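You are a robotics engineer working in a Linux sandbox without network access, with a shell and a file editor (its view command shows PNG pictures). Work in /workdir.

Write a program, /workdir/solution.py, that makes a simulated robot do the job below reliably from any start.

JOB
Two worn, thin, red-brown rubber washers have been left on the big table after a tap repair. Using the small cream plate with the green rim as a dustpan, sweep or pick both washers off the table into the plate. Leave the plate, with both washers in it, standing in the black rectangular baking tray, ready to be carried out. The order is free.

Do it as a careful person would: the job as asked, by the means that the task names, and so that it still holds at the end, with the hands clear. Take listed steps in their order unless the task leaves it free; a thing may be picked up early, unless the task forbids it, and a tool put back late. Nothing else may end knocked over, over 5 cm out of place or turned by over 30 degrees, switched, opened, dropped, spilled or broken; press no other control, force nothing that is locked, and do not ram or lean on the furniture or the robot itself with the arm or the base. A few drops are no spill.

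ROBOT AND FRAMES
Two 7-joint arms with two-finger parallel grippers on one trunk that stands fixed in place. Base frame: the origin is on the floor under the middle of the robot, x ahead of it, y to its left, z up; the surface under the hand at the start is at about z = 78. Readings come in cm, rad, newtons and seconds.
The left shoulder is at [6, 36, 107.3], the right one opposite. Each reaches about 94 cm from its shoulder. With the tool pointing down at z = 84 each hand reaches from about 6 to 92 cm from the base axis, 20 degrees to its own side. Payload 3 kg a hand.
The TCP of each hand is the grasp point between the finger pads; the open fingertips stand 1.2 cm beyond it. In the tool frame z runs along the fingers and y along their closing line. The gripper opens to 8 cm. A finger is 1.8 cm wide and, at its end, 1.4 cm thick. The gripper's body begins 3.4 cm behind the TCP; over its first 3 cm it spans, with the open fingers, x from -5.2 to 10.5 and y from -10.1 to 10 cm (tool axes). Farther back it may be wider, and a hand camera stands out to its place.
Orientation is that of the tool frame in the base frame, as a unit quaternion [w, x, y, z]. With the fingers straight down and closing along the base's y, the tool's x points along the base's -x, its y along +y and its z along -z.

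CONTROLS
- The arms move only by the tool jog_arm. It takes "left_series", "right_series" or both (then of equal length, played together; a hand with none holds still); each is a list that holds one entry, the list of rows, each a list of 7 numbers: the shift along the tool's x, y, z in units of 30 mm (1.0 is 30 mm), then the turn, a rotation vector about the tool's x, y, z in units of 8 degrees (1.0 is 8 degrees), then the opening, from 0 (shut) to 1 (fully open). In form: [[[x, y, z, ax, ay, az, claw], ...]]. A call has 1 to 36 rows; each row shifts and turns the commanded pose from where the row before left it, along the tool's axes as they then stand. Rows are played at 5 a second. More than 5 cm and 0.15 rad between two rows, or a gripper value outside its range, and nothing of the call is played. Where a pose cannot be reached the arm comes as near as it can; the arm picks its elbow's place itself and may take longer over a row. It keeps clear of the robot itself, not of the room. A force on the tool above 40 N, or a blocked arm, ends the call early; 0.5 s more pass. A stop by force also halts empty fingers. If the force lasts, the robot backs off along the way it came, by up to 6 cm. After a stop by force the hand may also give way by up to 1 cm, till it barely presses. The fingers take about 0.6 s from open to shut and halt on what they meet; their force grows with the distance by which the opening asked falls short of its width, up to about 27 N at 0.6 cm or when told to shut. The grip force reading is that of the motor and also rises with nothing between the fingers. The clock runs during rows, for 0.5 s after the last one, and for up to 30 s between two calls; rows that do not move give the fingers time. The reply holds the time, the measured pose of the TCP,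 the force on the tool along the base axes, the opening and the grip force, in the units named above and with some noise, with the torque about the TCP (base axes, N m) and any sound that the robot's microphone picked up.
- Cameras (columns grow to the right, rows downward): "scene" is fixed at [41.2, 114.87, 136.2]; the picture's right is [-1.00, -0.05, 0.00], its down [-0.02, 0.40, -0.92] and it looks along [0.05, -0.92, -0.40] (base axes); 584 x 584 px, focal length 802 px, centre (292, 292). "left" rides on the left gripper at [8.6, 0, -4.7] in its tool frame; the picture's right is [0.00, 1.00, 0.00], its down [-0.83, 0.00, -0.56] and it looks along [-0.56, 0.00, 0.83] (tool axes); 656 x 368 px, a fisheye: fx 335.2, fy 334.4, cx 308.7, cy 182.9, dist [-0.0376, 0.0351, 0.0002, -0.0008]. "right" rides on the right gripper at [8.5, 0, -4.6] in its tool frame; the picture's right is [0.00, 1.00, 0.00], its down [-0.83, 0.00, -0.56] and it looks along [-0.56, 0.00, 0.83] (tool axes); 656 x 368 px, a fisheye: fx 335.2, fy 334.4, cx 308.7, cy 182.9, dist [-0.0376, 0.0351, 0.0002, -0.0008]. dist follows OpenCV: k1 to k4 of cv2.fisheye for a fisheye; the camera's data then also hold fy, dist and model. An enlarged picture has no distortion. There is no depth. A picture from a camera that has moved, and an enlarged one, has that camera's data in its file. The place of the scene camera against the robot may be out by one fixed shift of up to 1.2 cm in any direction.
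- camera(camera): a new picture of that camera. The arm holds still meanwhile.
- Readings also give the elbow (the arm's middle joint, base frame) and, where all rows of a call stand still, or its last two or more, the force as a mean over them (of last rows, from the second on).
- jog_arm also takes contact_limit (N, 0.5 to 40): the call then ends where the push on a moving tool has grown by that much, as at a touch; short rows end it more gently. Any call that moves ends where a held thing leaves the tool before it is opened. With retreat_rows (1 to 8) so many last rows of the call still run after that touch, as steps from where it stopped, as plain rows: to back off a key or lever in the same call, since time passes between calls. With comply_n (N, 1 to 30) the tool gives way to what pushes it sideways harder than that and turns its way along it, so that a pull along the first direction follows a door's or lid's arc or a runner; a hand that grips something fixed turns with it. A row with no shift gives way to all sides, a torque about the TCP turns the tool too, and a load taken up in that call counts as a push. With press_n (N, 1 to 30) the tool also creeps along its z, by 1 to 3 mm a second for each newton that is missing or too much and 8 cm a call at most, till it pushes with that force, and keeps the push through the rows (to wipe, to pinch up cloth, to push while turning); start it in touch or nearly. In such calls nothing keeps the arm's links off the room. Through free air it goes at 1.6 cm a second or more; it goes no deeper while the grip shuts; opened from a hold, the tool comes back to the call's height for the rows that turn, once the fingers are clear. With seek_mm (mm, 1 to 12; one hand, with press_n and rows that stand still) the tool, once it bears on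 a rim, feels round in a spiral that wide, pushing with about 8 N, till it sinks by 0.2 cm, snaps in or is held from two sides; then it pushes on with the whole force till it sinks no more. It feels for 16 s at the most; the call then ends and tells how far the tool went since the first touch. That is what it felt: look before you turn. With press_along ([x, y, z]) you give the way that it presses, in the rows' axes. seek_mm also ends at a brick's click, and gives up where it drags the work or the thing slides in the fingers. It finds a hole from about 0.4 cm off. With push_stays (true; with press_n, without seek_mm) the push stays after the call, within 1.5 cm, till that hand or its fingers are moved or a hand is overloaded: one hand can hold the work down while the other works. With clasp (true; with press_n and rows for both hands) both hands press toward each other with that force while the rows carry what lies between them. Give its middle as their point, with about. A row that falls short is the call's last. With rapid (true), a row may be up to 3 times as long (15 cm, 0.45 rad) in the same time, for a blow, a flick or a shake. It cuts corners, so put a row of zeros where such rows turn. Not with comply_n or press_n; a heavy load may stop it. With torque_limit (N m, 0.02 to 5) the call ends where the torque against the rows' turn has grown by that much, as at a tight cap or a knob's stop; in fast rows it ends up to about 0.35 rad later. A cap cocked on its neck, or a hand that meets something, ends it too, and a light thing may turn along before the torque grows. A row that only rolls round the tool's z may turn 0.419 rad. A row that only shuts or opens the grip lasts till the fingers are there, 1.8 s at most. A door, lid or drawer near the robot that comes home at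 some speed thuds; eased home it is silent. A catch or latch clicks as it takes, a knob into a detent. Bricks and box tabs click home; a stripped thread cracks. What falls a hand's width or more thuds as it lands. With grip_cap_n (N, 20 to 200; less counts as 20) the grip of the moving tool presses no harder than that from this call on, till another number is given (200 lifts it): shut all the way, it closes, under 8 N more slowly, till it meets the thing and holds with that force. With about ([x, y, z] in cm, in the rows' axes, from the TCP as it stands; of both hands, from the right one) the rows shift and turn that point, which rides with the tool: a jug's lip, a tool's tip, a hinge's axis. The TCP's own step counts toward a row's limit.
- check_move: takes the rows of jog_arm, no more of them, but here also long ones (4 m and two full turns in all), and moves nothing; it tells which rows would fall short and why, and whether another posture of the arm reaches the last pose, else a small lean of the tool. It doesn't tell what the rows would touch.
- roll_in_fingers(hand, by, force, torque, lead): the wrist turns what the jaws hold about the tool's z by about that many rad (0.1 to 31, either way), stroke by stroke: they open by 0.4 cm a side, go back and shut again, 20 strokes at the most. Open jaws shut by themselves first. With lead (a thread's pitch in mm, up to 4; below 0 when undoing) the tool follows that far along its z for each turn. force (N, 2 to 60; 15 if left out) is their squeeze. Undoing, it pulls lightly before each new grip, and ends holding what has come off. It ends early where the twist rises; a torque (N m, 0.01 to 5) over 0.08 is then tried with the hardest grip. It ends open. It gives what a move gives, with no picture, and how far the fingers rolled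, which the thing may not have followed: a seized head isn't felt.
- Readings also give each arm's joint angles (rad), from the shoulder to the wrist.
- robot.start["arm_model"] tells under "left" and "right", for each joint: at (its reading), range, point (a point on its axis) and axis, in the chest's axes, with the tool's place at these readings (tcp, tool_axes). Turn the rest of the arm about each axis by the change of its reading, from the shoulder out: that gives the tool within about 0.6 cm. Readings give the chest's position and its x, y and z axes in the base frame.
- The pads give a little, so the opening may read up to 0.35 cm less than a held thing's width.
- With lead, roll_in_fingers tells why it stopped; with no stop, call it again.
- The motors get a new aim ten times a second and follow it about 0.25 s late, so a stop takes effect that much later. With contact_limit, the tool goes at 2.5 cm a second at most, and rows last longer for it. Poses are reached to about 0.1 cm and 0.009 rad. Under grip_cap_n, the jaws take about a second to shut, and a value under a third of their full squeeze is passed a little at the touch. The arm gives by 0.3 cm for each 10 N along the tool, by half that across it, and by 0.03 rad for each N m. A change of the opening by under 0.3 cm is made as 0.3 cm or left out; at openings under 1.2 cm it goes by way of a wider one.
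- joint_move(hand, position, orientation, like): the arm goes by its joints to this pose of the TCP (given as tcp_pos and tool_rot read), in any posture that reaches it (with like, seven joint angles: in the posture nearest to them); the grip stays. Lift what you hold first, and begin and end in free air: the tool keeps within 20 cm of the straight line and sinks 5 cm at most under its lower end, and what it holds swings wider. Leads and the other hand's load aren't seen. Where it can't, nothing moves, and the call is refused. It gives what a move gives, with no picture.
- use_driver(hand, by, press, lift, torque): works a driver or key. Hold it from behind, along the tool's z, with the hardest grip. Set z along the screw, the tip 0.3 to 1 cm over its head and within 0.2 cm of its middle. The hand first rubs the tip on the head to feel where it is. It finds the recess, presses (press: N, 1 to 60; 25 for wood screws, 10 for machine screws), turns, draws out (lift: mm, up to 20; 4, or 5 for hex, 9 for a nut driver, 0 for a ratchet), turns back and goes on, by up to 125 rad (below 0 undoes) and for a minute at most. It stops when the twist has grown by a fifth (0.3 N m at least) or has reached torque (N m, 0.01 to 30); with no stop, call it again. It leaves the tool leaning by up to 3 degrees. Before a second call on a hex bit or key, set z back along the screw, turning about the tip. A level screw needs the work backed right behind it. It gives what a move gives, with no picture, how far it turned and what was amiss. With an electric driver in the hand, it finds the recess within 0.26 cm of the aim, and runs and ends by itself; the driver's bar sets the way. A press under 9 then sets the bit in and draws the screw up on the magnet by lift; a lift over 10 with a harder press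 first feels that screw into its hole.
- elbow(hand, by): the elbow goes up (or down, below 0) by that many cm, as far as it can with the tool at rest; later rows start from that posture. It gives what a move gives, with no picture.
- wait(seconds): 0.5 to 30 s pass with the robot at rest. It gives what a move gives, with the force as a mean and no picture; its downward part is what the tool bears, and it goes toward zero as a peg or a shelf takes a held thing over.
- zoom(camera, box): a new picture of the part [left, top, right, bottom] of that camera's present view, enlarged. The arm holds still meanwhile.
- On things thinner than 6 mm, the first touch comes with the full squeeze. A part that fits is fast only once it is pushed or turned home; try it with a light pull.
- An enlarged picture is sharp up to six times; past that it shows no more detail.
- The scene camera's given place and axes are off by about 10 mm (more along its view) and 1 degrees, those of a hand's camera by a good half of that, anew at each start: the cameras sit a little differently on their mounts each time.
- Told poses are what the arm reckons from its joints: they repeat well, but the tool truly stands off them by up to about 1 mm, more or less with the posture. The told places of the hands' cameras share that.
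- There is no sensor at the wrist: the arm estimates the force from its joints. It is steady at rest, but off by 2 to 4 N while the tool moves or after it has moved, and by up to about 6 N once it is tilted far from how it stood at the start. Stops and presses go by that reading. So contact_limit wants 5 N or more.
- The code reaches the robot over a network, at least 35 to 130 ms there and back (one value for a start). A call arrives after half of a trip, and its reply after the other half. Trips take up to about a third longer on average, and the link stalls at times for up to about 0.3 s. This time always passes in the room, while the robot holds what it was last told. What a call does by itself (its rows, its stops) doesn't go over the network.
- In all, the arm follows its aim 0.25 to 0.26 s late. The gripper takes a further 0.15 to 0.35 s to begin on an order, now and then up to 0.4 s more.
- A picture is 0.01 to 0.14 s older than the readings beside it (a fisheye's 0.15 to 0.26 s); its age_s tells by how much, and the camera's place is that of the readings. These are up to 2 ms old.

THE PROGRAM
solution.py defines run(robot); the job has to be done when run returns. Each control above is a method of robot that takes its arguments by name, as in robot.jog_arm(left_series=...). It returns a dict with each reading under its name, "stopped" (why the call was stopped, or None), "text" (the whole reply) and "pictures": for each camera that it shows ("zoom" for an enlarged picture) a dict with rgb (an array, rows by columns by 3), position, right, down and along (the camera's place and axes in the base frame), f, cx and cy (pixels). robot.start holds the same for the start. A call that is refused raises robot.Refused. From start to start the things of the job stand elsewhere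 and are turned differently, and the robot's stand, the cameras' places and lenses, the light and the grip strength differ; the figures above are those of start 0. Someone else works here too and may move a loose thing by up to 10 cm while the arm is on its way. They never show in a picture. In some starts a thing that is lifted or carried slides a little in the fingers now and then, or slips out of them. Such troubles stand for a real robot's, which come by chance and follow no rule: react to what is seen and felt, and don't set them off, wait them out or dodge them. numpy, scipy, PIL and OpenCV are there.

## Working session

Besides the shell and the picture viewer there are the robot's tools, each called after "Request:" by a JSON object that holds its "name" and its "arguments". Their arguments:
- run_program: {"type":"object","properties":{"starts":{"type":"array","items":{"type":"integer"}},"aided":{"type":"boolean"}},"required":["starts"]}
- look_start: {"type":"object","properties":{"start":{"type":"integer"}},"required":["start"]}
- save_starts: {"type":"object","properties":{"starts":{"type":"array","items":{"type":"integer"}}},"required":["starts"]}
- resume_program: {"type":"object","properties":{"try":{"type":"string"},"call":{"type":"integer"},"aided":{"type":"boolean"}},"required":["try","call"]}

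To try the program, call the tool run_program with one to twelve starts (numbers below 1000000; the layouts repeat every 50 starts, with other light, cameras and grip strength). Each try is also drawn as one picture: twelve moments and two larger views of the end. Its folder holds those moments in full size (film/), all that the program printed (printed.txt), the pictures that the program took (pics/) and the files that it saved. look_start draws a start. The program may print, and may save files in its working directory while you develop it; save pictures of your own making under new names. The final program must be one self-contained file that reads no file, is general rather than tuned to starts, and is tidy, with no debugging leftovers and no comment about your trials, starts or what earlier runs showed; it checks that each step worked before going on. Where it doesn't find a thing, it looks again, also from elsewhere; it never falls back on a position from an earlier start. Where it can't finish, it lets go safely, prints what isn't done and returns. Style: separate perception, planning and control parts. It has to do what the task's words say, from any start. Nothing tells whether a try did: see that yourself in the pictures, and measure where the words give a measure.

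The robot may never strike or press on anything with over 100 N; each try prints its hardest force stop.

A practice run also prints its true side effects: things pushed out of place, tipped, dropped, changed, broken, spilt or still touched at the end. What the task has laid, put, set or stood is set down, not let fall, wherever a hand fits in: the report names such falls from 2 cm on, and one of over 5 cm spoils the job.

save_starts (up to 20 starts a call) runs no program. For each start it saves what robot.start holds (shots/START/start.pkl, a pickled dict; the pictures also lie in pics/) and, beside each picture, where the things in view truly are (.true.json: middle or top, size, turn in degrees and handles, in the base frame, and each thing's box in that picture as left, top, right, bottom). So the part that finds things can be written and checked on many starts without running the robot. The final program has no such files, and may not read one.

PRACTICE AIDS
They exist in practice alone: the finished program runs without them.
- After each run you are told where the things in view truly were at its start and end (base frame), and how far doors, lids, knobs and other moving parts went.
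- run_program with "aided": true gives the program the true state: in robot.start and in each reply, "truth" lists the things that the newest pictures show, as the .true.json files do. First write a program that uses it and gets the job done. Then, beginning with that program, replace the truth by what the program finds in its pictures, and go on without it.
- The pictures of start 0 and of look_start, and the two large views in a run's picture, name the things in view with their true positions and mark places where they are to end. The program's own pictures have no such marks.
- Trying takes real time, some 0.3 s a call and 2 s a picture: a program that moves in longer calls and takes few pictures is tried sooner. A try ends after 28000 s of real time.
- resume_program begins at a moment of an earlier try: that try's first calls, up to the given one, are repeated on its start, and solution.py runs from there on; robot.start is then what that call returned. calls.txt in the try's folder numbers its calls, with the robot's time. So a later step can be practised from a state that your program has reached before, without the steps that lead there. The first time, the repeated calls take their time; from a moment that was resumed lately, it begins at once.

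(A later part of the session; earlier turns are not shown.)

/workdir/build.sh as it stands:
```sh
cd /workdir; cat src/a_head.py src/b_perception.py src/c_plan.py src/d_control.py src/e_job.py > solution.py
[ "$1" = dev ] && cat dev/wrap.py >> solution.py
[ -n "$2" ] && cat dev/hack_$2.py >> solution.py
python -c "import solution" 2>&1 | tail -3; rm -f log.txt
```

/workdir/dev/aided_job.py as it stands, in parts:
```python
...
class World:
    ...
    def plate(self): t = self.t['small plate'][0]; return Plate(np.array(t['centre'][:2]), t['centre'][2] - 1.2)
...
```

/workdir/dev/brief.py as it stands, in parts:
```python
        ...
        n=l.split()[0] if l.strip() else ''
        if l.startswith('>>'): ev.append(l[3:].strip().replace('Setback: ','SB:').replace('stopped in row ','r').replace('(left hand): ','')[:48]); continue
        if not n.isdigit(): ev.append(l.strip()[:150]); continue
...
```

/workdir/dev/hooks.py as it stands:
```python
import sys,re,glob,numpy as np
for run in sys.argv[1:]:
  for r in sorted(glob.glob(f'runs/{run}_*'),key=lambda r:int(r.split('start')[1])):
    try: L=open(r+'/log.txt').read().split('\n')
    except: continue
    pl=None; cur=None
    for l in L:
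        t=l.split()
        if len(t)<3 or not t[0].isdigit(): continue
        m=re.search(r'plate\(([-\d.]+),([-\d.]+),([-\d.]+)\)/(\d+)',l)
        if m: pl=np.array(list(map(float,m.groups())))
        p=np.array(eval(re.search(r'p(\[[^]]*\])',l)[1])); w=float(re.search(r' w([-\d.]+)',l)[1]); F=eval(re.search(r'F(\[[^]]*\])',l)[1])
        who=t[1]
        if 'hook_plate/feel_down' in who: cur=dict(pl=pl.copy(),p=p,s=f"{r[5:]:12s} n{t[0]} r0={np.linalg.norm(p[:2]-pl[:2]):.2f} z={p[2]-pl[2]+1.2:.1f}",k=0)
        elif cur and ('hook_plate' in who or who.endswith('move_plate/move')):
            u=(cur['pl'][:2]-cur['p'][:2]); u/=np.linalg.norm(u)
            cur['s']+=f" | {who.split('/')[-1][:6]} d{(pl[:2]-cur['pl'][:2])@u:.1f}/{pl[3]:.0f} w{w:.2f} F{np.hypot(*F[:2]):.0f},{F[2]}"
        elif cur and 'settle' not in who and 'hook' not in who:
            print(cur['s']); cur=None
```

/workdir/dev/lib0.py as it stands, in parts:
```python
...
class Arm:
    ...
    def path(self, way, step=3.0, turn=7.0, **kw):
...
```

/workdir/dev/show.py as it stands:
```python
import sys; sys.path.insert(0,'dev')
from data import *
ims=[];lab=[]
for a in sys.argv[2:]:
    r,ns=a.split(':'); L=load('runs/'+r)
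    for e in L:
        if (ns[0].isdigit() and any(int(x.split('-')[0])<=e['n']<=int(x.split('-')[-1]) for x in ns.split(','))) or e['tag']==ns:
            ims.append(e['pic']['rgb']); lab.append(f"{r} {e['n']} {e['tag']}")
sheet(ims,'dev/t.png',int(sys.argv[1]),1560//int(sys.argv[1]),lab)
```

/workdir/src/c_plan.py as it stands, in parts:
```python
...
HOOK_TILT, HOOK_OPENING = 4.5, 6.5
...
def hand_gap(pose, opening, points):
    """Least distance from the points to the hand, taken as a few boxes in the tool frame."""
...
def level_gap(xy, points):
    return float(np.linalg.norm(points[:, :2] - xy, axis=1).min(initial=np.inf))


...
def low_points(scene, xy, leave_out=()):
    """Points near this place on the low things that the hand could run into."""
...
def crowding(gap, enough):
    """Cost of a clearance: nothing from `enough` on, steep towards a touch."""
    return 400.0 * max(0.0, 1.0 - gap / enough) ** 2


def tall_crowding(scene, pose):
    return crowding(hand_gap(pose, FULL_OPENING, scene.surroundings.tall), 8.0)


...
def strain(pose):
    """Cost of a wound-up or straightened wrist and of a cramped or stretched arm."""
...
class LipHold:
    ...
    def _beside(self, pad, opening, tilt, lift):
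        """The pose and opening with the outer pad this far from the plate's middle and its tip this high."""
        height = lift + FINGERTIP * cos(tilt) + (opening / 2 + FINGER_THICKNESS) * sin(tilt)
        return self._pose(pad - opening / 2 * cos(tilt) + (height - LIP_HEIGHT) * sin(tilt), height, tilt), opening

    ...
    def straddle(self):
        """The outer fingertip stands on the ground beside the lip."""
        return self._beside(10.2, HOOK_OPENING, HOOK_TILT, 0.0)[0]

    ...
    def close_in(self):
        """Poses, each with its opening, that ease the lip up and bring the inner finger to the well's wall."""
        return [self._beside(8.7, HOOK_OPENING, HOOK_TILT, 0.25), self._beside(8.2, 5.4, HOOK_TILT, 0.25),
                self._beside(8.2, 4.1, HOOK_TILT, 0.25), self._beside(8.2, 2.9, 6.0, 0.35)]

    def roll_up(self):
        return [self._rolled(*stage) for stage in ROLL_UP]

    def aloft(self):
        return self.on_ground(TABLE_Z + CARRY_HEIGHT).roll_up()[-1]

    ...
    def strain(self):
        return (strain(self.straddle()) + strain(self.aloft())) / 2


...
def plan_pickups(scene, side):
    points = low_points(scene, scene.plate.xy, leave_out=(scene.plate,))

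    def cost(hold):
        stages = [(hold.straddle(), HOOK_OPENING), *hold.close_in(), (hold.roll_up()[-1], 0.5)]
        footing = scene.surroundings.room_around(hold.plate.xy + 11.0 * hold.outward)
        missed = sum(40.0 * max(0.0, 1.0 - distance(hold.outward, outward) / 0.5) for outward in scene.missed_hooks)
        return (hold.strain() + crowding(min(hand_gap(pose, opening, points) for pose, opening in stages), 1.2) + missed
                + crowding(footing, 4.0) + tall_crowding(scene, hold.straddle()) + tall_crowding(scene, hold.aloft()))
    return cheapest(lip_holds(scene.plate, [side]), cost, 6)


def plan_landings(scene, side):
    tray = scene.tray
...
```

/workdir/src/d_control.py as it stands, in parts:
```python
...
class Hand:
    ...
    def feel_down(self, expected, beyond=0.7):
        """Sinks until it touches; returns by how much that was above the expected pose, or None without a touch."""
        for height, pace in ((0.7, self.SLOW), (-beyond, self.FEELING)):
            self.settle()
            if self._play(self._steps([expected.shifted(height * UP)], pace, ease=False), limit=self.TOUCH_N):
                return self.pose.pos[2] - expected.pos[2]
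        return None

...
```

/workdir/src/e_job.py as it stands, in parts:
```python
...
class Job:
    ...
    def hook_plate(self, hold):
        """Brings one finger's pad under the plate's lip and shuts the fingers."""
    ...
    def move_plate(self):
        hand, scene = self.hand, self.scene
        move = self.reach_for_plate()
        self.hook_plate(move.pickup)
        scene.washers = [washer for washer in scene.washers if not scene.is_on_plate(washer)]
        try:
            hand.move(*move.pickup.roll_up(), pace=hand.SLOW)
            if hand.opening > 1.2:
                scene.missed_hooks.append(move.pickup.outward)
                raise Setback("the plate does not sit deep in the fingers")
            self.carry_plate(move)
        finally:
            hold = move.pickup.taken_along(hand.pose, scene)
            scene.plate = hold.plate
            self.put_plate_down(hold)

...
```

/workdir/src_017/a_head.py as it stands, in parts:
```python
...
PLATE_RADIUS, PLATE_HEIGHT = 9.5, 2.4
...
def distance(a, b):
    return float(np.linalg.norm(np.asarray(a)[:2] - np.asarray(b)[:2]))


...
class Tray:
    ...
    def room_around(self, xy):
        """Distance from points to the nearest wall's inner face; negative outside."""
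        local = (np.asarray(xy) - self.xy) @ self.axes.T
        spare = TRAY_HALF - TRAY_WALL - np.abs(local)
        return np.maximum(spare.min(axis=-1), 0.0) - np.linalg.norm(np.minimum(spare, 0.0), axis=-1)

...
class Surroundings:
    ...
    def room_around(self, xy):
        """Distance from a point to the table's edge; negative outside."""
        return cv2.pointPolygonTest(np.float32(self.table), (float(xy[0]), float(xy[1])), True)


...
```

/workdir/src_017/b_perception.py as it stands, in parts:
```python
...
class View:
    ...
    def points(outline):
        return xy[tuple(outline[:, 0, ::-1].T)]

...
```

```bash
cd /workdir; f(){ awk -v a=$2 -v b=$3 '($1>=a && $1<=b) || (/^>>/ && p) {print; p=1; next} {p=0}' runs/$1/log.txt | grep -v "look_from" | sed 's/do_next_part\///; s/stopped in row//; s/(left hand): the force on the tool changed.*//' | cut -c1-200; }; f 018_start2 104 172; echo; f 018_start13 70 84
```

```text
104 reach_for_washer/travel/move t179 p[45.7, -19.6, 92.9] w4.16 F[-2, 1, 2] q[1.5, 0.0, 1.2, 0.9]  
106 look/keep/picture t180 p[45.7, -19.7, 92.9] w4.16 F[-2, 1, 2] q[1.5, 0.0, 1.2, 0.9]  
107 reach_for_washer/travel/move t183 p[45.8, -19.7, 84.1] w4.16 F[-1, 0, 2] q[1.5, 0.0, 1.0, 0.9]  
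109 look/keep/picture t184 p[45.8, -19.7, 84.1] w4.16 F[-1, 0, 2] q[1.5, 0.0, 1.0, 0.9]  
110 fetch_washer/move t185 p[45.8, -19.7, 84.1] w4.16 F[-1, 0, 2] q[1.5, 0.0, 1.0, 0.9]  
112 fetch_washer/feel_down t188 p[45.9, -19.7, 81.6] w4.16 F[2, 1, 3] q[1.5, -0.0, 1.0, 0.9]  
114 fetch_washer/feel_down t192 p[45.8, -19.7, 81.1] w4.16 F[1, 1, 3] q[1.5, -0.0, 1.0, 0.9]  !!  10 
115 fetch_washer/set_opening t194 p[45.8, -19.7, 81.1] w2.76 F[1, 1, 3] q[1.5, -0.0, 1.0, 0.9]  
118 fetch_washer/feel_down t197 p[45.7, -19.7, 81.5] w2.76 F[1, 1, 2] q[1.5, -0.0, 1.0, 0.9]  
120 fetch_washer/feel_down t200 p[45.6, -19.6, 81.1] w2.76 F[1, 1, 4] q[1.5, -0.0, 1.0, 0.9]  !!  8 
121 fetch_washer/set_opening t202 p[45.6, -19.6, 81.1] w2.24 F[1, 1, 3] q[1.5, -0.0, 1.0, 0.9] washer(62.3,8.5,78.1)/0 washer(45.2,-19.5,79.9)/17 
123 fetch_washer/move t204 p[45.7, -19.6, 82.7] w2.24 F[-1, 0, 2] q[1.5, 0.0, 1.0, 0.9] washer(62.3,8.5,78.1)/0 washer(45.3,-19.6,81.5)/17 
124 fetch_washer/move t212 p[52.3, -17.9, 82.7] w2.24 F[-1, 2, 1] q[1.5, -0.4, 0.9, -0.3] washer(62.3,8.5,78.1)/0 washer(52.2,-17.8,81.4)/3 
126 look/keep/picture t213 p[52.3, -17.9, 82.7] w2.24 F[-1, 2, 1] q[1.5, -0.4, 0.9, -0.3]  
128 fetch_washer/lay_washer_down/feel_down t216 p[52.3, -17.9, 80.4] w2.24 F[0, 1, 1] q[1.5, -0.4, 0.8, -0.3] washer(62.3,8.5,78.1)/0 washer(52.3,-17.8,79.1)/3 
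129 lay_washer_down/feel_down/settle t217 p[52.3, -17.9, 80.4] w2.24 F[0, 1, 1] q[1.5, -0.4, 0.8, -0.3] washer(62.3,8.5,78.1)/0 washer(52.3,-17.8,79.2)/3 
130 fetch_washer/lay_washer_down/feel_down t220 p[52.3, -17.9, 79.9] w2.24 F[0, 1, 0] q[1.5, -0.4, 0.8, -0.3] washer(62.3,8.5,78.1)/0 washer(52.3,-17.8,78.7)/0 !!  10 
131 fetch_washer/lay_washer_down/move t221 p[52.3, -17.9, 80.1] w2.24 F[-1, 1, -1] q[1.5, -0.4, 0.8, -0.3] washer(62.3,8.5,78.1)/0 washer(52.3,-17.8,78.9)/0 
132 fetch_washer/lay_washer_down/set_opening t222 p[52.3, -17.9, 80.1] w2.84 F[0, 0, 0] q[1.5, -0.4, 0.8, -0.3] washer(62.3,8.5,78.1)/0 washer(52.3,-17.8,78.6)/0 
139 look/keep/picture t235 p[69.2, 19.5, 113.9] w7.97 F[0, 0, 0] q[1.5, -0.0, 1.3, 0.0]  
142 look/keep/picture t241 p[47.7, -14.4, 101.9] w7.97 F[-2, 2, 3] q[1.7, -0.2, 1.1, 0.1]  
145 look/keep/picture t246 p[50.0, 8.1, 119.9] w7.97 F[0, 3, 2] q[1.6, 0.2, 1.8, 0.5]  
146 reach_for_washer/travel/set_opening t248 p[50.0, 8.1, 119.9] w4.16 F[0, 3, 2] q[1.6, 0.2, 1.8, 0.5]  
148 reach_for_washer/travel/move t252 p[62.3, 8.5, 92.9] w4.16 F[0, 2, 1] q[1.9, -0.1, 0.8, -0.4]  
149 reach_for_washer/travel/move t254 p[62.4, 8.5, 91.1] w4.16 F[-2, 3, 1] q[1.9, -0.2, 0.8, -0.4]  
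151 look/keep/picture t255 p[62.4, 8.5, 91.2] w4.16 F[-2, 3, 0] q[1.9, -0.2, 0.8, -0.4]  
152 reach_for_washer/travel/move t257 p[62.5, 8.3, 82.4] w4.16 F[0, 1, 3] q[1.9, -0.2, 0.6, -0.4]  
154 look/keep/picture t258 p[62.5, 8.3, 82.4] w4.16 F[0, 1, 2] q[1.9, -0.2, 0.6, -0.4]  
155 fetch_washer/move t260 p[62.5, 8.3, 82.4] w4.16 F[0, 1, 3] q[1.9, -0.2, 0.6, -0.4]  
157 fetch_washer/feel_down t263 p[62.5, 8.3, 79.8] w4.16 F[1, 2, 2] q[1.9, -0.2, 0.6, -0.4]  
159 fetch_washer/feel_down t267 p[62.6, 8.3, 79.3] w4.16 F[1, 2, 1] q[1.9, -0.2, 0.6, -0.4]  !!  11 
160 fetch_washer/set_opening t268 p[62.6, 8.2, 79.3] w2.23 F[1, 2, 1] q[1.9, -0.2, 0.6, -0.4] washer(62.4,8.5,78.2)/0 washer(52.3,-17.8,78.6)/0 
162 fetch_washer/move t271 p[62.5, 8.3, 82.8] w2.23 F[0, 0, 0] q[1.9, -0.2, 0.7, -0.4] washer(62.3,8.5,81.6)/0 washer(52.3,-17.8,78.6)/0 
163 fetch_washer/move t278 p[54.0, -20.6, 82.8] w2.23 F[0, 4, 2] q[1.3, -0.3, 0.9, -0.0] washer(53.9,-20.2,81.6)/1 washer(52.3,-17.8,78.6)/0 
165 look/keep/picture t279 p[54.0, -20.6, 82.8] w2.23 F[0, 4, 2] q[1.3, -0.3, 0.9, -0.0]  
167 fetch_washer/lay_washer_down/feel_down t282 p[54.1, -20.5, 80.5] w2.23 F[0, 2, 3] q[1.3, -0.3, 0.9, -0.0] washer(53.9,-20.2,79.4)/1 washer(52.3,-17.8,78.6)/0 
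169 fetch_washer/lay_washer_down/feel_down t286 p[54.1, -20.5, 79.8] w2.23 F[0, 2, 4] q[1.3, -0.3, 0.9, -0.0] washer(53.9,-20.3,78.7)/1 washer(52.3,-17.8,78.6)/0 !!  12 (left hand): the force on the t
170 fetch_washer/lay_washer_down/move t287 p[54.1, -20.5, 80.0] w2.23 F[-1, 2, 2] q[1.3, -0.3, 0.9, -0.0] washer(53.9,-20.2,78.9)/0 washer(52.3,-17.8,78.6)/0 
171 fetch_washer/lay_washer_down/set_opening t288 p[54.1, -20.5, 80.0] w2.83 F[-1, 2, 2] q[1.3, -0.3, 0.9, -0.0] washer(53.9,-20.2,78.6)/0 washer(52.3,-17.8,78.6)/0 

70 look/keep/picture t116 p[69.6, -4.5, 82.5] w4.18 F[0, -1, 1] q[1.2, -0.2, 1.0, -0.4]  
71 fetch_washer/move t117 p[69.6, -4.5, 82.5] w4.18 F[0, -1, 1] q[1.2, -0.2, 1.0, -0.4]  
73 fetch_washer/feel_down t120 p[69.7, -4.5, 79.9] w4.18 F[-1, -1, 1] q[1.2, -0.2, 0.9, -0.4]  
75 fetch_washer/feel_down t124 p[69.7, -4.5, 79.2] w4.18 F[0, -1, 2] q[1.2, -0.2, 0.9, -0.4]  !!  13 
76 fetch_washer/set_opening t126 p[69.7, -4.5, 79.2] w2.2 F[0, -1, 1] q[1.2, -0.2, 0.9, -0.4] washer(69.6,-4.3,78.2)/1 washer(38.6,-9.2,79.8)/17 
78 fetch_washer/move t128 p[69.7, -4.5, 82.8] w2.2 F[-2, -1, 0] q[1.2, -0.2, 1.0, -0.4] washer(69.5,-4.3,81.8)/1 washer(38.6,-9.2,79.8)/17 
79 fetch_washer/move t133 p[50.1, -13.4, 82.8] w2.2 F[0, 0, -1] q[1.8, -0.3, 0.6, -0.7] washer(50.1,-13.3,81.7)/8 washer(38.6,-9.2,79.8)/17 
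80 fetch_washer/move t137 p[32.0, -21.7, 82.8] w2.22 F[0, -1, 0] q[2.0, -0.3, 0.5, -1.0] washer(31.9,-21.7,81.7)/15 washer(38.6,-9.2,79.8)/17 
82 look/keep/picture t138 p[32.0, -21.7, 82.8] w2.22 F[0, -1, 0] q[2.0, -0.3, 0.5, -1.0]  
83 fetch_washer/move t143 p[51.5, -12.8, 82.7] w2.22 F[-1, -1, 1] q[1.8, -0.3, 0.6, -0.7] washer(51.4,-12.6,81.5)/7 washer(38.6,-9.2,79.8)/17 
84 fetch_washer/move t148 p[69.6, -4.4, 82.7] w2.22 F[-1, -1, 0] q[1.2, -0.2, 1.0, -0.4] washer(69.4,-4.1,81.5)/0 washer(38.6,-9.2,79.8)/17 
>> Setback: the plate is not where it was.
```

```bash
cd /workdir; ls runs/018_start2; grep -n "^169\|^ *169" runs/018_start2/calls.txt | cut -c1-400; grep -h "^169 " runs/018_start2/log.txt | cut -c1-400; grep -l "passed its" runs/*/log.txt | while read f; do grep -H "passed its" $f | sed 's/runs\///; s/\/log.txt//; s/washer(.*!!//; s/plate(.*!!//; s/do_next_part\///; s/(left hand).*//' | cut -c1-170; done; grep -c "feel_down.*changed by" runs/01[5-8]*/log.txt | awk -F: '{s+=$2} END{print s}'
```

```text
calls.txt
film
film.png
log.pkl
log.txt
pics
printed.txt
solution.py
169:169 286.1 s jog_arm
169 fetch_washer/lay_washer_down/feel_down t286 p[54.1, -20.5, 79.8] w2.23 F[0, 2, 4] q[1.3, -0.3, 0.9, -0.0] washer(53.9,-20.3,78.7)/1 washer(52.3,-17.8,78.6)/0 !! stopped in row 12 (left hand): the force on the tool passed its limit at 40 N (the reading
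011_start3:   !!right['stopped in row 11 (right hand): the force on the tool passed its limit at 52 N (the readings are from after the stop) (hand on the other arm); the 
011_start3:   !!right['stopped in row 5 (right hand): the force on the tool passed its limit at 40 N (the readings are from after the stop); the commanded pose is now the
011_start3:   !!left['stopped in row 4 
014_start5:81 fetch_washer/set_opening t134 p[41.8, -13.2, 79.7] w3.25 F[0, -1, 0] q[2.0, -0.3, 0.6, -0.4]  stopped in row 1 
014_start5:>> Setback: stopped in row 1 
015_start24:72 fetch_washer/feel_down t110 p[37.0, 42.5, 79.2] w4.2 F[1, -2, 0] q[2.9, -0.8, 0.1, 0.4]  !! stopped in row 10 
015_start24:108 move_plate/take_plate/move_while_opening t164 p[36.5, 25.2, 79.7] w5.52 F[1, -2, -2] q[2.9, -0.1, 0.2, -0.4] plate(32.5,20.5,79.2)/1  stopped in row 7 
015_start24:>> Setback: stopped in row 7 
015_start24:131 move_plate/take_plate/move_while_opening t198 p[35.8, 23.9, 79.5] w5.36 F[-1, 1, 9] q[2.9, -0.1, 0.1, -0.3] plate(31.5,19.3,79.2)/0  stopped in row 7 
015_start24:>> Setback: stopped in row 7 
015_start24:132 recover/move t199 p[36.0, 23.5, 79.7] w4.8 F[0, -2, 0] q[2.9, -0.0, 0.2, -0.4] plate(31.5,19.0,79.3)/1  stopped in row 3 
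015_start24:<run_path>.Setback: stopped in row 7 
015_start24:<run_path>.Setback: stopped in row 3 
015_start8:138 move_plate/put_plate_down/move t214 p[75.3, 3.2, 87.7] w0.41 F[0, 1, 3] q[1.6, -0.8, 0.2, -0.3] plate(79.5,-5.3,85.9)/50  stopped in row 6 
016_start24:stopped in row 11 
018_start2:169 fetch_washer/lay_washer_down/feel_down t286 p[54.1, -20.5, 79.8] w2.23 F[0, 2, 4] q[1.3, -0.3, 0.9, -0.0]  stopped in row 12 
162
```

```bash
cd /workdir; cat > dev/ed.py <<'E'
def sub(f,a,b):
    f='/workdir/src/'+f
    s=open(f).read(); assert s.count(a)==1,(f,a,s.count(a)); open(f,'w').write(s.replace(a,b))
E
python - <<'E'
import sys; sys.path.insert(0,'dev')
from ed import sub
sub('c_plan.py','''        """Poses, each with its opening, that ease the lip up and bring the inner finger to the well's wall."""
        return [self._beside(8.7, HOOK_OPENING, HOOK_TILT, 0.25), self._beside(8.2, 5.4, HOOK_TILT, 0.25),
                self._beside(8.2, 4.1, HOOK_TILT, 0.25), self._beside(8.2, 2.9, 6.0, 0.35)]
''','''        """Poses, each with its opening, that ease the lip up and slide the plate up to the inner finger."""
        return [self._beside(8.7, HOOK_OPENING, HOOK_TILT, 0.25), self.pushed()._beside(8.45, 3.4, 6.0, 0.32)]

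    def pushed(self):
        """The hold as it is once the fingers have closed in."""
        return replace(self, plate=replace(self.plate, xy=self.plate.xy - 1.3 * self.outward))
''')
sub('c_plan.py','''    points = low_points(scene, scene.plate.xy, leave_out=(scene.plate,))

    def cost(hold):
        stages = [(hold.straddle(), HOOK_OPENING), *hold.close_in(), (hold.roll_up()[-1], 0.5)]
        footing = scene.surroundings.room_around(hold.plate.xy + 11.0 * hold.outward)
        missed = sum(40.0 * max(0.0, 1.0 - distance(hold.outward, outward) / 0.5) for outward in scene.missed_hooks)
        return (hold.strain() + crowding(min(hand_gap(pose, opening, points) for pose, opening in stages), 1.2) + missed
                + crowding(footing, 4.0) + tall_crowding(scene, hold.straddle()) + tall_crowding(scene, hold.aloft()))
''','''    points = low_points(scene, scene.plate.xy, leave_out=(scene.plate,))
    beside = points[np.linalg.norm(points[:, :2] - scene.plate.xy, axis=1) > PLATE_RADIUS - 1.0]

    def cost(hold):
        stages = [(hold.straddle(), HOOK_OPENING), *hold.close_in(), (hold.pushed().roll_up()[-1], 0.5)]
        gap = min(hand_gap(pose, opening, points) for pose, opening in stages)
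        footing = scene.surroundings.room_around(hold.plate.xy + 11.0 * hold.outward)
        shoved = max(0.0, PLATE_RADIUS + 0.5 - level_gap(hold.pushed().plate.xy, beside))
        missed = sum(40.0 * max(0.0, 1.0 - distance(hold.outward, outward) / 0.5) for outward in scene.missed_hooks)
        return (hold.strain() + crowding(gap, 1.2) + crowding(footing, 4.0) + 6.0 * shoved ** 2 + missed
                + tall_crowding(scene, hold.straddle()) + tall_crowding(scene, hold.aloft()))
''')
sub('e_job.py','''        self.hook_plate(move.pickup)
''','''        self.hook_plate(move.pickup)
        move = replace(move, pickup=move.pickup.pushed())
''')
E
sh build.sh dev
```

```text
(no output)
```

Request:
{"name": "run_program", "arguments": {"starts": [2,12,15,16,17,18,19,20], "aided": true}}

```text
start 2: the program ran to its end; ended at 277 s after 168 calls; force stops 0; side effects: none; picture: runs/019_start2/film.png
truly, at the start (base frame, cm): tap washer middle [62.2, 8.6, 78.1], turned -32.0 degrees; small plate middle [52.2, -19.8, 79.2], turned -54.0 degrees; tap washer middle [47.0, 2.7, 78.1], turned 149.0 degrees; baking tray middle [82.4, 15.8, 79.2], turned 126.0 degrees; empty carboy middle [76.0, -43.5, 103.0], turned 103.0 degrees; cork middle [69.2, -12.7, 79.2], turned 45.0 degrees; disc player plug middle [88.8, 38.5, 81.2], turned 45.0 degrees; glass stopper middle [89.5, -36.1, 84.7], turned 45.0 degrees
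truly, at the end (base frame, cm): tap washer middle [84.1, 15.2, 79.0], turned -38.0 degrees; small plate middle [82.3, 16.0, 79.6], turned -56.0 degrees; tap washer middle [83.5, 18.1, 79.0], turned 137.0 degrees; baking tray middle [82.4, 15.8, 79.2], turned 126.0 degrees; disc player plug middle [88.8, 38.5, 81.2], turned 45.0 degrees; cork middle [69.2, -12.7, 79.2], turned 45.0 degrees; disc player cord middle [97.5, 47.3, 89.5]
Done: the plate stands in the tray with both washers in it.

start 12: the program ran to its end; ended at 266 s after 166 calls; force stops 0; side effects: none; picture: runs/019_start12/film.png
truly, at the start (base frame, cm): tap washer middle [57.2, 7.6, 78.1], turned 173.0 degrees; small plate middle [38.5, -10.8, 79.2], turned 144.0 degrees; tap washer middle [58.4, -1.7, 78.1], turned -10.0 degrees; baking tray middle [78.6, 16.5, 79.2], turned 52.0 degrees; empty carboy middle [72.4, -40.0, 103.0], turned 103.0 degrees; cork middle [65.7, -9.1, 79.2], turned 45.0 degrees; disc player plug middle [85.2, 42.1, 81.2], turned 45.0 degrees; glass stopper middle [86.0, -32.5, 84.7], turned 45.0 degrees; toy drone middle [94.3, -27.1, 79.5], turned 49.0 degrees
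truly, at the end (base frame, cm): tap washer middle [80.3, 15.7, 79.0], turned -110.0 degrees; small plate middle [78.4, 16.8, 79.6], turned 147.0 degrees; tap washer middle [78.9, 18.9, 79.0], turned -27.0 degrees; baking tray middle [78.6, 16.5, 79.2], turned 52.0 degrees; disc player plug middle [85.2, 42.1, 81.2], turned 45.0 degrees; cork middle [65.7, -9.1, 79.2], turned 45.0 degrees; disc player cord middle [94.0, 50.9, 89.5]; wrapped sweet middle [102.3, -4.7, 80.8], turned -97.0 degrees; wrapped sweet middle [106.3, 1.8, 80.8], turned -147.0 degrees; wrapped sweet middle [103.9, -1.2, 79.2], turned -122.0 degrees
Done: the plate stands in the tray with both washers in it.

start 15: the program ran to its end; ended at 281 s after 172 calls; force stops 0; side effects: none; picture: runs/019_start15/film.png
truly, at the start (base frame, cm): tap washer middle [58.0, 5.8, 78.1], turned -83.0 degrees; small plate middle [38.2, -23.1, 79.2], turned 128.0 degrees; tap washer middle [48.2, 5.4, 78.1], turned -92.0 degrees; baking tray middle [77.0, 14.8, 79.2], turned 120.0 degrees; empty carboy middle [72.4, -40.0, 103.0], turned 103.0 degrees; cork middle [65.7, -9.1, 79.2], turned 45.0 degrees; glass stopper middle [86.0, -32.5, 84.7], turned 45.0 degrees
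truly, at the end (base frame, cm): tap washer middle [77.4, 13.7, 79.0], turned -91.0 degrees; small plate middle [76.7, 15.5, 79.6], turned 153.0 degrees; tap washer middle [74.1, 15.1, 79.0], turned -34.0 degrees; baking tray middle [77.3, 15.5, 79.2], turned 120.0 degrees; disc player plug middle [85.2, 42.1, 81.2], turned 45.0 degrees; cork middle [65.7, -9.1, 79.2], turned 45.0 degrees; disc player cord middle [94.0, 50.9, 89.5]; wrapped sweet middle [102.3, -4.7, 80.8], turned -97.0 degrees; wrapped sweet middle [106.3, 1.8, 80.8], turned -147.0 degrees; wrapped sweet middle [103.9, -1.2, 79.2], turned -122.0 degrees
Done: the plate stands in the tray with both washers in it.

start 16: the program ran to its end; ended at 281 s after 176 calls; force stops 0; side effects: none; picture: runs/019_start16/film.png
truly, at the start (base frame, cm): tap washer middle [57.8, 7.7, 78.1], turned -36.0 degrees; small plate middle [36.6, -26.0, 79.2], turned -31.0 degrees; tap washer middle [45.3, 2.3, 78.1], turned 117.0 degrees; baking tray middle [71.4, 18.8, 79.2], turned -44.0 degrees; empty carboy middle [72.4, -40.0, 103.0], turned 103.0 degrees; cork middle [65.7, -9.1, 79.2], turned 45.0 degrees; glass stopper middle [86.0, -32.5, 84.7], turned 45.0 degrees; disc player plug middle [85.2, 42.1, 81.2], turned 45.0 degrees; toy drone middle [94.3, -27.1, 79.5], turned 49.0 degrees; disc player cord middle [94.0, 50.9, 89.5]
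truly, at the end (base frame, cm): tap washer middle [68.7, 15.0, 79.0], turned 85.0 degrees; small plate middle [71.7, 18.5, 79.6], turned -4.0 degrees; tap washer middle [71.6, 13.9, 79.0], turned 129.0 degrees; baking tray middle [71.4, 18.8, 79.2], turned -44.0 degrees; disc player plug middle [85.2, 42.1, 81.2], turned 45.0 degrees; cork middle [65.7, -9.1, 79.2], turned 45.0 degrees; disc player cord middle [94.0, 50.9, 89.5]
Done: the plate stands in the tray with both washers in it.

start 17: the program ran to its end; ended at 272 s after 171 calls; force stops 0; side effects: none; picture: runs/019_start17/film.png
truly, at the start (base frame, cm): tap washer middle [62.6, -7.2, 78.1], turned 104.0 degrees; small plate middle [40.1, -23.7, 79.2], turned 26.0 degrees; tap washer middle [46.5, -0.9, 78.1], turned 99.0 degrees; baking tray middle [80.7, 5.6, 79.2], turned -131.0 degrees; empty carboy middle [72.4, -47.0, 103.0], turned 103.0 degrees; cork middle [65.7, -16.2, 79.2], turned 45.0 degrees; glass stopper middle [86.0, -39.6, 84.7], turned 45.0 degrees; disc player plug middle [85.2, 35.0, 81.2], turned 45.0 degrees; toy drone middle [94.3, -34.2, 79.5], turned 49.0 degrees
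truly, at the end (base frame, cm): tap washer middle [84.9, 6.3, 79.0], turned 165.0 degrees; small plate middle [80.3, 6.4, 79.6], turned 29.0 degrees; tap washer middle [84.0, 9.1, 79.0], turned 104.0 degrees; baking tray middle [80.7, 5.6, 79.2], turned -131.0 degrees; cork middle [65.7, -16.2, 79.2], turned 45.0 degrees; disc player plug middle [85.2, 35.0, 81.2], turned 45.0 degrees; wrapped sweet middle [102.3, -11.8, 80.8], turned -97.0 degrees; wrapped sweet middle [106.3, -5.3, 80.8], turned -147.0 degrees; wrapped sweet middle [103.9, -8.3, 79.2], turned -122.0 degrees; disc player cord middle [94.0, 43.8, 89.5]; wrapped sweet middle [106.4, -10.2, 82.4], turned -143.0 degrees; wrapped sweet middle [107.0, -9.7, 80.8], turned -125.0 degrees; wrapped sweet middle [103.1, -15.5, 79.2], turned -73.0 degrees; wrapped sweet middle [107.4, -9.1, 79.2], turned -134.0 degrees
Done: the plate stands in the tray with both washers in it.

start 18: the program ran to its end; ended at 404 s after 247 calls; force stops 1, the hardest at 40 N; side effects: none; picture: runs/019_start18/film.png
truly, at the start (base frame, cm): tap washer middle [73.3, 4.7, 78.1], turned 86.0 degrees; small plate middle [45.9, -20.4, 79.2], turned 159.0 degrees; tap washer middle [62.4, 4.6, 78.1], turned 20.0 degrees; baking tray middle [79.7, 27.5, 79.2], turned -50.0 degrees; empty carboy middle [76.0, -36.4, 103.0], turned 103.0 degrees; cork middle [69.2, -5.6, 79.2], turned 45.0 degrees; glass stopper middle [89.5, -29.0, 84.7], turned 45.0 degrees
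truly, at the end (base frame, cm): tap washer middle [80.1, 32.4, 79.0], turned 115.0 degrees; small plate middle [79.6, 27.9, 79.6], turned -150.0 degrees; tap washer middle [83.4, 30.5, 79.0], turned 29.0 degrees; baking tray middle [79.7, 27.5, 79.2], turned -50.0 degrees; disc player plug middle [88.8, 45.6, 81.2], turned 45.0 degrees; disc player cord middle [97.5, 54.4, 89.5]; cork middle [69.2, -5.6, 79.2], turned 45.0 degrees; speaker lead middle [101.3, 58.8, 117.0]
Setback: the tray has moved.
Done: the plate stands in the tray with both washers in it.

start 19: the program ran to its end; ended at 281 s after 176 calls; force stops 0; side effects: none; picture: runs/019_start19/film.png
truly, at the start (base frame, cm): tap washer middle [58.1, 8.6, 78.1], turned -2.0 degrees; small plate middle [41.4, -24.5, 79.2], turned 140.0 degrees; tap washer middle [59.3, -2.5, 78.1], turned 86.0 degrees; baking tray middle [73.8, 22.9, 79.2], turned 139.0 degrees; cork middle [65.7, -9.1, 79.2], turned 45.0 degrees; empty carboy middle [72.4, -40.0, 103.0], turned 103.0 degrees; disc player plug middle [85.2, 42.1, 81.2], turned 45.0 degrees
truly, at the end (base frame, cm): tap washer middle [73.9, 18.4, 79.0], turned 3.0 degrees; small plate middle [73.4, 23.0, 79.6], turned 169.0 degrees; tap washer middle [70.3, 19.6, 79.0], turned 139.0 degrees; baking tray middle [73.8, 22.9, 79.2], turned 139.0 degrees; disc player plug middle [85.2, 42.1, 81.2], turned 45.0 degrees; disc player cord middle [94.0, 50.9, 89.5]; cork middle [65.7, -9.1, 79.2], turned 45.0 degrees
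Done: the plate stands in the tray with both washers in it.

start 20: the program ran to its end; ended at 316 s after 208 calls; force stops 0; side effects: none; picture: runs/019_start20/film.png
truly, at the start (base frame, cm): tap washer middle [64.0, 2.5, 78.1], turned 97.0 degrees; small plate middle [43.6, -10.2, 79.2], turned 86.0 degrees; tap washer middle [57.3, -1.9, 78.1], turned 29.0 degrees; baking tray middle [74.7, 21.0, 79.2], turned -134.0 degrees; cork middle [65.7, -9.1, 79.2], turned 45.0 degrees; empty carboy middle [72.4, -40.0, 103.0], turned 103.0 degrees; disc player plug middle [85.2, 42.1, 81.2], turned 45.0 degrees; glass stopper middle [86.0, -32.5, 84.7], turned 45.0 degrees; carboy cap middle [72.8, -41.7, 127.0], turned 45.0 degrees; disc player cord middle [94.0, 50.9, 89.5]
truly, at the end (base frame, cm): tap washer middle [75.8, 23.9, 79.0], turned 145.0 degrees; small plate middle [74.9, 21.2, 79.6], turned 94.0 degrees; tap washer middle [77.8, 20.7, 79.0], turned 63.0 degrees; baking tray middle [74.7, 21.0, 79.2], turned -134.0 degrees; disc player plug middle [85.2, 42.1, 81.2], turned 45.0 degrees; cork middle [65.7, -9.1, 79.2], turned 45.0 degrees; disc player cord middle [94.0, 50.9, 89.5]
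Setback: the plate is not where it was.
Done: the plate stands in the tray with both washers in it.
```

```bash
cd /workdir; python dev/brief.py 019; python dev/hooks.py 019
```

```text
019_start2 Done: the plate stands in the tray with both was
019_start12 Done: the plate stands in the tray with both was
019_start15 161:tray moved 0.8 in move_plate; Done: the plate stands in the tray with both was
019_start16 Done: the plate stands in the tray with both was
019_start17 Done: the plate stands in the tray with both was
019_start18 !96:lay_washer_down:the force on the tool passed its; SB:the tray has moved.; Done: the plate stands in the tray with both was
019_start19 Done: the plate stands in the tray with both was
019_start20 34:plate moved 5.3 in reach_for_washer; SB:the plate is not where it was.; Done: the plate stands in the tray with both was
019_start2   n111 r0=6.99 z=1.7 | move d0.2/0 w6.52 F6,4 | move_w d1.7/2 w3.43 F1,-1 | set_op d1.8/4 w2.53 F3,6 | move d2.1/19 w0.55 F2,0
019_start12  n109 r0=7.11 z=1.6 | move d0.1/0 w6.53 F5,4 | move_w d1.4/2 w3.47 F1,-1 | set_op d1.6/4 w2.51 F1,5 | move d1.9/20 w0.48 F2,-1
019_start15  n109 r0=6.87 z=1.6 | move d0.1/0 w6.57 F7,4 | move_w d1.4/2 w3.46 F1,0 | set_op d1.7/5 w2.17 F1,10 | move d2.2/20 w0.46 F2,0
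019_start16  n110 r0=6.85 z=1.6 | move d0.3/0 w6.53 F7,3 | move_w d1.7/1 w3.36 F1,-3 | set_op d1.8/5 w2.29 F2,6 | move d2.1/20 w0.55 F0,-2
019_start17  n111 r0=6.89 z=1.6 | move d0.1/0 w6.55 F8,5 | move_w d1.6/1 w3.43 F4,-1 | set_op d1.7/4 w2.28 F0,8 | move d2.0/20 w0.48 F1,-3
019_start18  n120 r0=6.82 z=1.6 | move d0.3/0 w6.49 F6,4 | move_w d1.4/2 w3.43 F1,1 | set_op d1.7/4 w2.31 F2,7 | move d2.1/19 w0.48 F4,-3
019_start18  n181 r0=6.90 z=1.6 | move d0.2/0 w6.56 F6,4 | move_w d1.6/2 w3.47 F0,1 | set_op d1.8/4 w2.31 F1,9 | move d2.2/20 w0.48 F3,-1
019_start19  n110 r0=6.97 z=1.6 | move d0.2/0 w6.54 F5,4 | move_w d1.7/2 w3.42 F1,0 | set_op d1.8/4 w2.45 F0,9 | move d2.1/19 w0.58 F1,1
019_start20  n151 r0=6.98 z=1.6 | move d0.2/0 w6.53 F6,2 | move_w d1.3/2 w3.48 F1,1 | set_op d1.7/5 w2.28 F3,9 | move d2.1/20 w0.48 F3,-3
```

```bash
cd /workdir; cat > dev/f.sh <<'E'
awk -v a=$2 -v b=$3 '($1+0>=a && $1+0<=b) || (/^>>/ && p) {print; p=1; next} {p=0}' /workdir/runs/$1/log.txt | grep -v "look_from/travel/set" | sed 's/do_next_part\///; s/stopped in row//; s/(left hand): the force on the tool changed.*//; s/move_plate\///; s/look\/keep\/picture/LOOK/' | cut -c1-${4:-200}
E
sh dev/f.sh 019_start18 90 98; echo; sh dev/f.sh 019_start18 126 160 170; echo;  sh dev/f.sh 019_start15 158 164; grep -h "lay_washer_down/feel_down.*!!" runs/01[789]*/log.txt | sed 's/.*p\[[^,]*,[^,]*, \([^]]*\)\].*F\(\[[^]]*\]\).*stopped in row \([0-9]*\).*/\1 r\3/' | sort | uniq -c
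```

```text
90 fetch_washer/move t154 p[46.9, -18.3, 82.8] w2.24 F[0, 1, 1] q[1.7, -0.5, 0.8, -0.6] washer(46.9,-18.1,81.8)/1 washer(47.0,-22.1,78.6)/0 
91 keep/picture/settle t156 p[46.9, -18.3, 82.8] w2.24 F[0, 1, 1] q[1.7, -0.5, 0.8, -0.6] washer(46.9,-18.0,81.8)/1 washer(47.0,-22.1,78.6)/0 
92 LOOK t156 p[46.9, -18.3, 82.8] w2.24 F[0, 1, 1] q[1.7, -0.5, 0.8, -0.6]  
94 fetch_washer/lay_washer_down/feel_down t158 p[46.9, -18.4, 80.5] w2.24 F[-1, 2, 2] q[1.6, -0.5, 0.8, -0.6] washer(46.9,-18.1,79.5)/1 washer(47.0,-22.1,78.6)/0 
96 fetch_washer/lay_washer_down/feel_down t163 p[46.8, -18.4, 79.8] w2.24 F[-2, 3, 3] q[1.6, -0.5, 0.8, -0.6] washer(46.9,-18.2,78.7)/1 washer(47.0,-22.1,78.7)/0 !!  14 (left hand): the force on the t
97 fetch_washer/lay_washer_down/move t163 p[46.9, -18.4, 80.0] w2.24 F[-1, 1, 1] q[1.6, -0.5, 0.8, -0.6] washer(46.9,-18.2,79.0)/1 washer(47.0,-22.1,78.6)/0 
98 fetch_washer/lay_washer_down/set_opening t165 p[46.9, -18.4, 80.0] w2.86 F[-1, 1, 1] q[1.6, -0.5, 0.8, -0.6] washer(46.9,-18.2,78.6)/0 washer(47.0,-22.1,78.6)/0 

126 carry_plate/feel_way t220 p[41.7, -20.2, 86.7] w0.48 F[0, 3, -4] q[1.9, -1.1, 0.6, 0.3] plate(47.9,-20.3,84.5)/20 washer(48.8,-18.0,83.7)/20 washer(49.1,-21.9,83.5)/2
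127 keep/picture/settle t221 p[41.8, -20.2, 86.6] w0.48 F[0, 3, -3] q[1.9, -1.1, 0.6, 0.3] plate(47.9,-20.3,84.4)/20 washer(48.8,-18.0,83.6)/20 washer(49.1,-21.9,83.4)/20
128 LOOK t221 p[41.8, -20.2, 86.6] w0.48 F[0, 3, -3] q[1.9, -1.1, 0.6, 0.3]  
129 carry_plate/feel_way t223 p[43.6, -17.2, 86.6] w0.48 F[0, 1, -3] q[2.0, -1.1, 0.6, 0.3] plate(49.8,-16.8,84.4)/20 washer(50.4,-14.4,83.6)/20 washer(51.1,-18.3,83.4)/2
131 LOOK t224 p[43.6, -17.2, 86.6] w0.48 F[0, 1, -3] q[2.0, -1.1, 0.6, 0.3]  
132 carry_plate/feel_way t226 p[45.5, -14.1, 86.7] w0.48 F[0, 3, -3] q[2.0, -1.1, 0.6, 0.4] plate(51.6,-13.3,84.5)/20 washer(52.0,-10.9,83.7)/20 washer(53.0,-14.6,83.4)/2
133 keep/picture/settle t227 p[45.5, -14.2, 86.7] w0.48 F[0, 2, -3] q[2.0, -1.1, 0.6, 0.4] washer(52.0,-10.9,83.6)/20 washer(53.0,-14.7,83.4)/20 
134 LOOK t227 p[45.5, -14.2, 86.7] w0.48 F[0, 2, -3] q[2.0, -1.1, 0.6, 0.4]  
135 carry_plate/feel_way t229 p[47.2, -11.2, 86.6] w0.48 F[-1, 2, -2] q[2.0, -1.1, 0.6, 0.4] plate(53.3,-9.8,84.4)/20 washer(53.6,-7.4,83.6)/20 washer(54.8,-11.1,83.4)/20
136 keep/picture/settle t230 p[47.3, -11.1, 86.6] w0.48 F[-1, 2, -2] q[2.0, -1.1, 0.6, 0.4] washer(53.6,-7.4,83.6)/20 washer(54.9,-11.1,83.4)/20 
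137 LOOK t230 p[47.3, -11.1, 86.6] w0.48 F[-1, 2, -2] q[2.0, -1.1, 0.6, 0.4]  
138 carry_plate/feel_way t232 p[49.3, -8.2, 86.7] w0.48 F[0, 1, -4] q[2.1, -1.1, 0.6, 0.4] plate(55.2,-6.3,84.5)/20 washer(55.3,-3.9,83.7)/20 washer(56.8,-7.5,83.5)/20 
140 LOOK t234 p[49.3, -8.2, 86.7] w0.48 F[0, 1, -4] q[2.1, -1.1, 0.6, 0.4]  
141 carry_plate/feel_way t236 p[51.3, -5.2, 86.7] w0.48 F[0, 0, -2] q[2.1, -1.1, 0.6, 0.4] plate(57.1,-3.0,84.5)/20 washer(57.0,-0.6,83.7)/20 washer(58.8,-4.0,83.5)/20 
142 keep/picture/settle t237 p[51.4, -5.2, 86.7] w0.48 F[0, 0, -2] q[2.1, -1.1, 0.6, 0.4] washer(57.0,-0.5,83.7)/20 washer(58.8,-4.0,83.5)/20 
143 LOOK t237 p[51.4, -5.2, 86.7] w0.48 F[0, 0, -2] q[2.1, -1.1, 0.6, 0.4]  
144 carry_plate/feel_way t239 p[53.6, -2.4, 86.7] w0.48 F[-2, 1, -1] q[2.1, -1.0, 0.6, 0.4] plate(59.1,0.4,84.5)/20 washer(58.8,2.8,83.7)/20 washer(60.9,-0.5,83.5)/20 
145 keep/picture/settle t240 p[53.6, -2.4, 86.7] w0.48 F[-2, 1, -1] q[2.1, -1.0, 0.6, 0.4] plate(59.1,0.3,84.5)/20 
146 LOOK t240 p[53.6, -2.4, 86.7] w0.48 F[-2, 1, -1] q[2.1, -1.0, 0.6, 0.4]  
147 carry_plate/feel_way t242 p[55.8, 0.5, 86.7] w0.44 F[-2, 2, -3] q[2.1, -1.0, 0.6, 0.4] plate(61.1,3.6,84.8)/18 washer(60.6,6.1,84.1)/18 washer(63.0,3.0,83.8)/18 
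148 keep/picture/settle t243 p[55.8, 0.5, 86.7] w0.41 F[-2, 2, -3] q[2.1, -1.0, 0.6, 0.4] washer(60.6,6.0,84.1)/18 washer(63.0,3.0,83.8)/18 
149 LOOK t243 p[55.8, 0.5, 86.7] w0.41 F[-2, 2, -3] q[2.1, -1.0, 0.6, 0.4]  
150 carry_plate/feel_way t245 p[58.2, 3.4, 86.7] w0.41 F[-1, 2, -2] q[2.0, -1.0, 0.6, 0.4] plate(63.2,6.9,84.8)/18 washer(62.5,9.3,84.0)/18 washer(65.2,6.4,83.8)/18 
151 keep/picture/settle t246 p[58.2, 3.4, 86.7] w0.41 F[-1, 2, -2] q[2.0, -1.0, 0.6, 0.4] washer(62.5,9.2,84.0)/18 washer(65.1,6.4,83.8)/18 
152 LOOK t246 p[58.2, 3.4, 86.7] w0.41 F[-1, 2, -2] q[2.0, -1.0, 0.6, 0.4]  
153 carry_plate/feel_way t248 p[60.7, 6.2, 86.7] w0.41 F[-1, 3, -3] q[2.0, -0.9, 0.7, 0.4] plate(65.5,10.1,84.8)/18 washer(64.6,12.4,84.0)/18 washer(67.4,9.7,83.8)/18 
155 LOOK t249 p[60.7, 6.2, 86.7] w0.41 F[-1, 3, -3] q[2.0, -0.9, 0.7, 0.4]  
156 carry_plate/feel_way t263 p[41.8, -20.2, 86.6] w0.41 F[0, 1, -3] q[1.9, -1.1, 0.6, 0.3] plate(48.0,-20.3,84.8)/17 washer(48.8,-18.0,84.0)/17 washer(49.2,-21.9,83.8)/1
157 put_plate_down/move t266 p[41.4, -20.3, 82.7] w0.51 F[2, 3, 5] q[1.9, -1.1, 0.6, 0.3] plate(47.6,-20.4,80.7)/18 washer(48.4,-18.1,80.0)/18 washer(48.8,-21.9,79.7)/18 
158 put_plate_down/move_while_opening t273 p[40.2, -20.0, 79.9] w6.46 F[0, 1, 0] q[1.8, -0.6, 0.7, -0.2] plate(47.5,-20.3,79.2)/0 washer(49.5,-18.0,78.6)/0 washer(50.3,-2
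160 put_plate_down/move t277 p[40.2, -20.1, 83.8] w6.46 F[0, 1, 0] q[1.8, -0.6, 0.7, -0.2]  
>> Setback: the tray has moved.

158 keep/picture/settle t255 p[78.4, 20.3, 86.3] w0.46 F[2, -1, 0] q[1.2, 0.3, 1.1, -0.3] washer(77.2,13.0,83.0)/20 washer(73.8,14.4,83.2)/20 
159 LOOK t255 p[78.4, 20.3, 86.3] w0.46 F[2, -1, 0] q[1.2, 0.3, 1.1, -0.3]  
160 put_plate_down/move t258 p[78.5, 20.7, 82.8] w0.57 F[1, -4, 6] q[1.2, 0.2, 1.1, -0.3] plate(76.5,14.8,81.0)/16 washer(77.2,13.2,80.0)/16 washer(73.9,14.6,80.2)/16 
161 put_plate_down/move_while_opening t265 p[78.7, 21.9, 80.0] w6.5 F[0, -1, 0] q[1.3, -0.0, 0.9, -0.1] plate(76.7,15.5,79.6)/0 tray(77.3,15.5,79.2)/0 washer(77.4,13.7,79.0)/0 washer(74.1,15.1,79.0)/0
163 put_plate_down/move t270 p[78.8, 22.0, 84.1] w6.5 F[1, 0, 0] q[1.3, 0.0, 1.0, -0.1]  
164 look_from/travel/move t272 p[78.8, 21.9, 92.7] w6.5 F[0, -1, 0] q[1.3, 0.0, 1.1, -0.1]  
      1 79.2 r10
      1 79.2 r12
      1 79.2 r13
      1 79.3 r11
      1 79.3 r13
      1 79.4 r11
      2 79.7 r10
      3 79.7 r11
     10 79.7 r12
      6 79.7 r13
      2 79.7 r14
      1 79.7 r15
      2 79.8 r10
      3 79.8 r11
      4 79.8 r12
      3 79.8 r13
      2 79.8 r14
      2 79.9 r10
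      1 79.9 r12
      1 79.9 r9
      2 80.0 r12
      1 80.1 r8
      2 81.0 r12
      1 81.1 r10
      1 81.1 r12
      1 81.1 r14
      1 81.2 r11
      1 81.4 r7
```

```bash
cd /workdir; cat dev/t3.py | head -50; cat dev/data.py | head -40; python dev/show.py 2 019_start18:149-155,214
```

```text
exec(open('dev/t4.py').read().split('def droop')[0])
def hide(view, points):
    mask=cv2.fillConvexPoly(np.zeros(view.image.shape[:2], np.uint8), cv2.convexHull(np.int32(view.camera.pixels(points))), 1)
    view.image[mask>0]=np.nan
def missing(view, tray):
    cell=0.5
    xy = grid(view.camera.pos[:2], 45.0, cell)
    shades = view.sample(at_height(xy, TABLE_Z))
    foot=view.camera.pos[:2]
    over = xy + (foot - xy) * TRAY_HEIGHT / (view.camera.pos[2] - TABLE_Z)
    room = np.maximum(tray.room_around(xy), tray.room_around(over))
    far=np.linalg.norm(xy-foot,axis=-1)
    bright=(room>0.8)&shades.neutral&(shades.light>-0.35)
    dark=(room<-2.0)&shades.black&(shades.light<-1.0)&(far<32)&(room>-9)
    return bright.sum()*cell**2, dark.sum()*cell**2
rng=np.random.default_rng(0)
for r in ['015_start0','015_start1','015_start2','015_start3','015_start10','015_start21']:
    L=load('runs/'+r); e0=[e for e in L if e['tag']=='tray_from_above'][-2]
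    v=view(L,e0,e0['mount']); tray=fit_tray(v,guess_tray(v))[0]
    es=[e for e in L if e['tag']=='carry_plate']; vs=[]
    for e in es:
        v=view(L,e,e['mount']); pl=held_plate(Pose(*e['pose']))
        ring_=10.3*heading(np.arange(0,360,5.))@pl.axes.T[:2]
        hide(v,np.vstack([pl.band_centre+ring_+0.6*pl.axes[:,2],pl.band_centre+ring_-0.8*pl.axes[:,2]])); vs.append(v)
    print(r,'true',[tuple(map(int,missing(v,tray))) for v in vs])
    for d in (2,3,5,9):
        print('   ',d,[(int(max(sum(missing(v,Tray(tray.xy+d*heading(a),tray.yaw))) for v in vs[-3:])),int(sum(missing(vs[-1],Tray(tray.xy+d*heading(a),tray.yaw))))) for a in range(0,360,45)])
import pickle, glob, cv2, numpy as np
def load(run):
    L = pickle.load(open(f'{run}/log.pkl', 'rb'))
    for e in L:
        e['pic']['rgb'] = cv2.imdecode(e['pic']['rgb'], cv2.IMREAD_COLOR)
    return L
def sheet(imgs, out, cols=3, w=520, labels=None):
    ims = []
    for i, im in enumerate(imgs):
        if im.ndim == 2: im = np.dstack([im] * 3)
        im = cv2.resize(np.clip(im, 0, 255).astype(np.uint8), (w, int(round(w * imgs[0].shape[0] / imgs[0].shape[1]))), interpolation=cv2.INTER_AREA)
        if labels: cv2.putText(im, str(labels[i]), (4, 14), 0, 0.45, (255, 255, 0), 1)
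        ims.append(im)
    while len(ims) % cols: ims.append(np.zeros_like(ims[0]))
    cv2.imwrite(out, np.vstack([np.hstack(ims[i:i + cols]) for i in range(0, len(ims), cols)])[:, :, ::-1])
OLD = sorted(r for r in glob.glob('runs/00[89]_*'))
```

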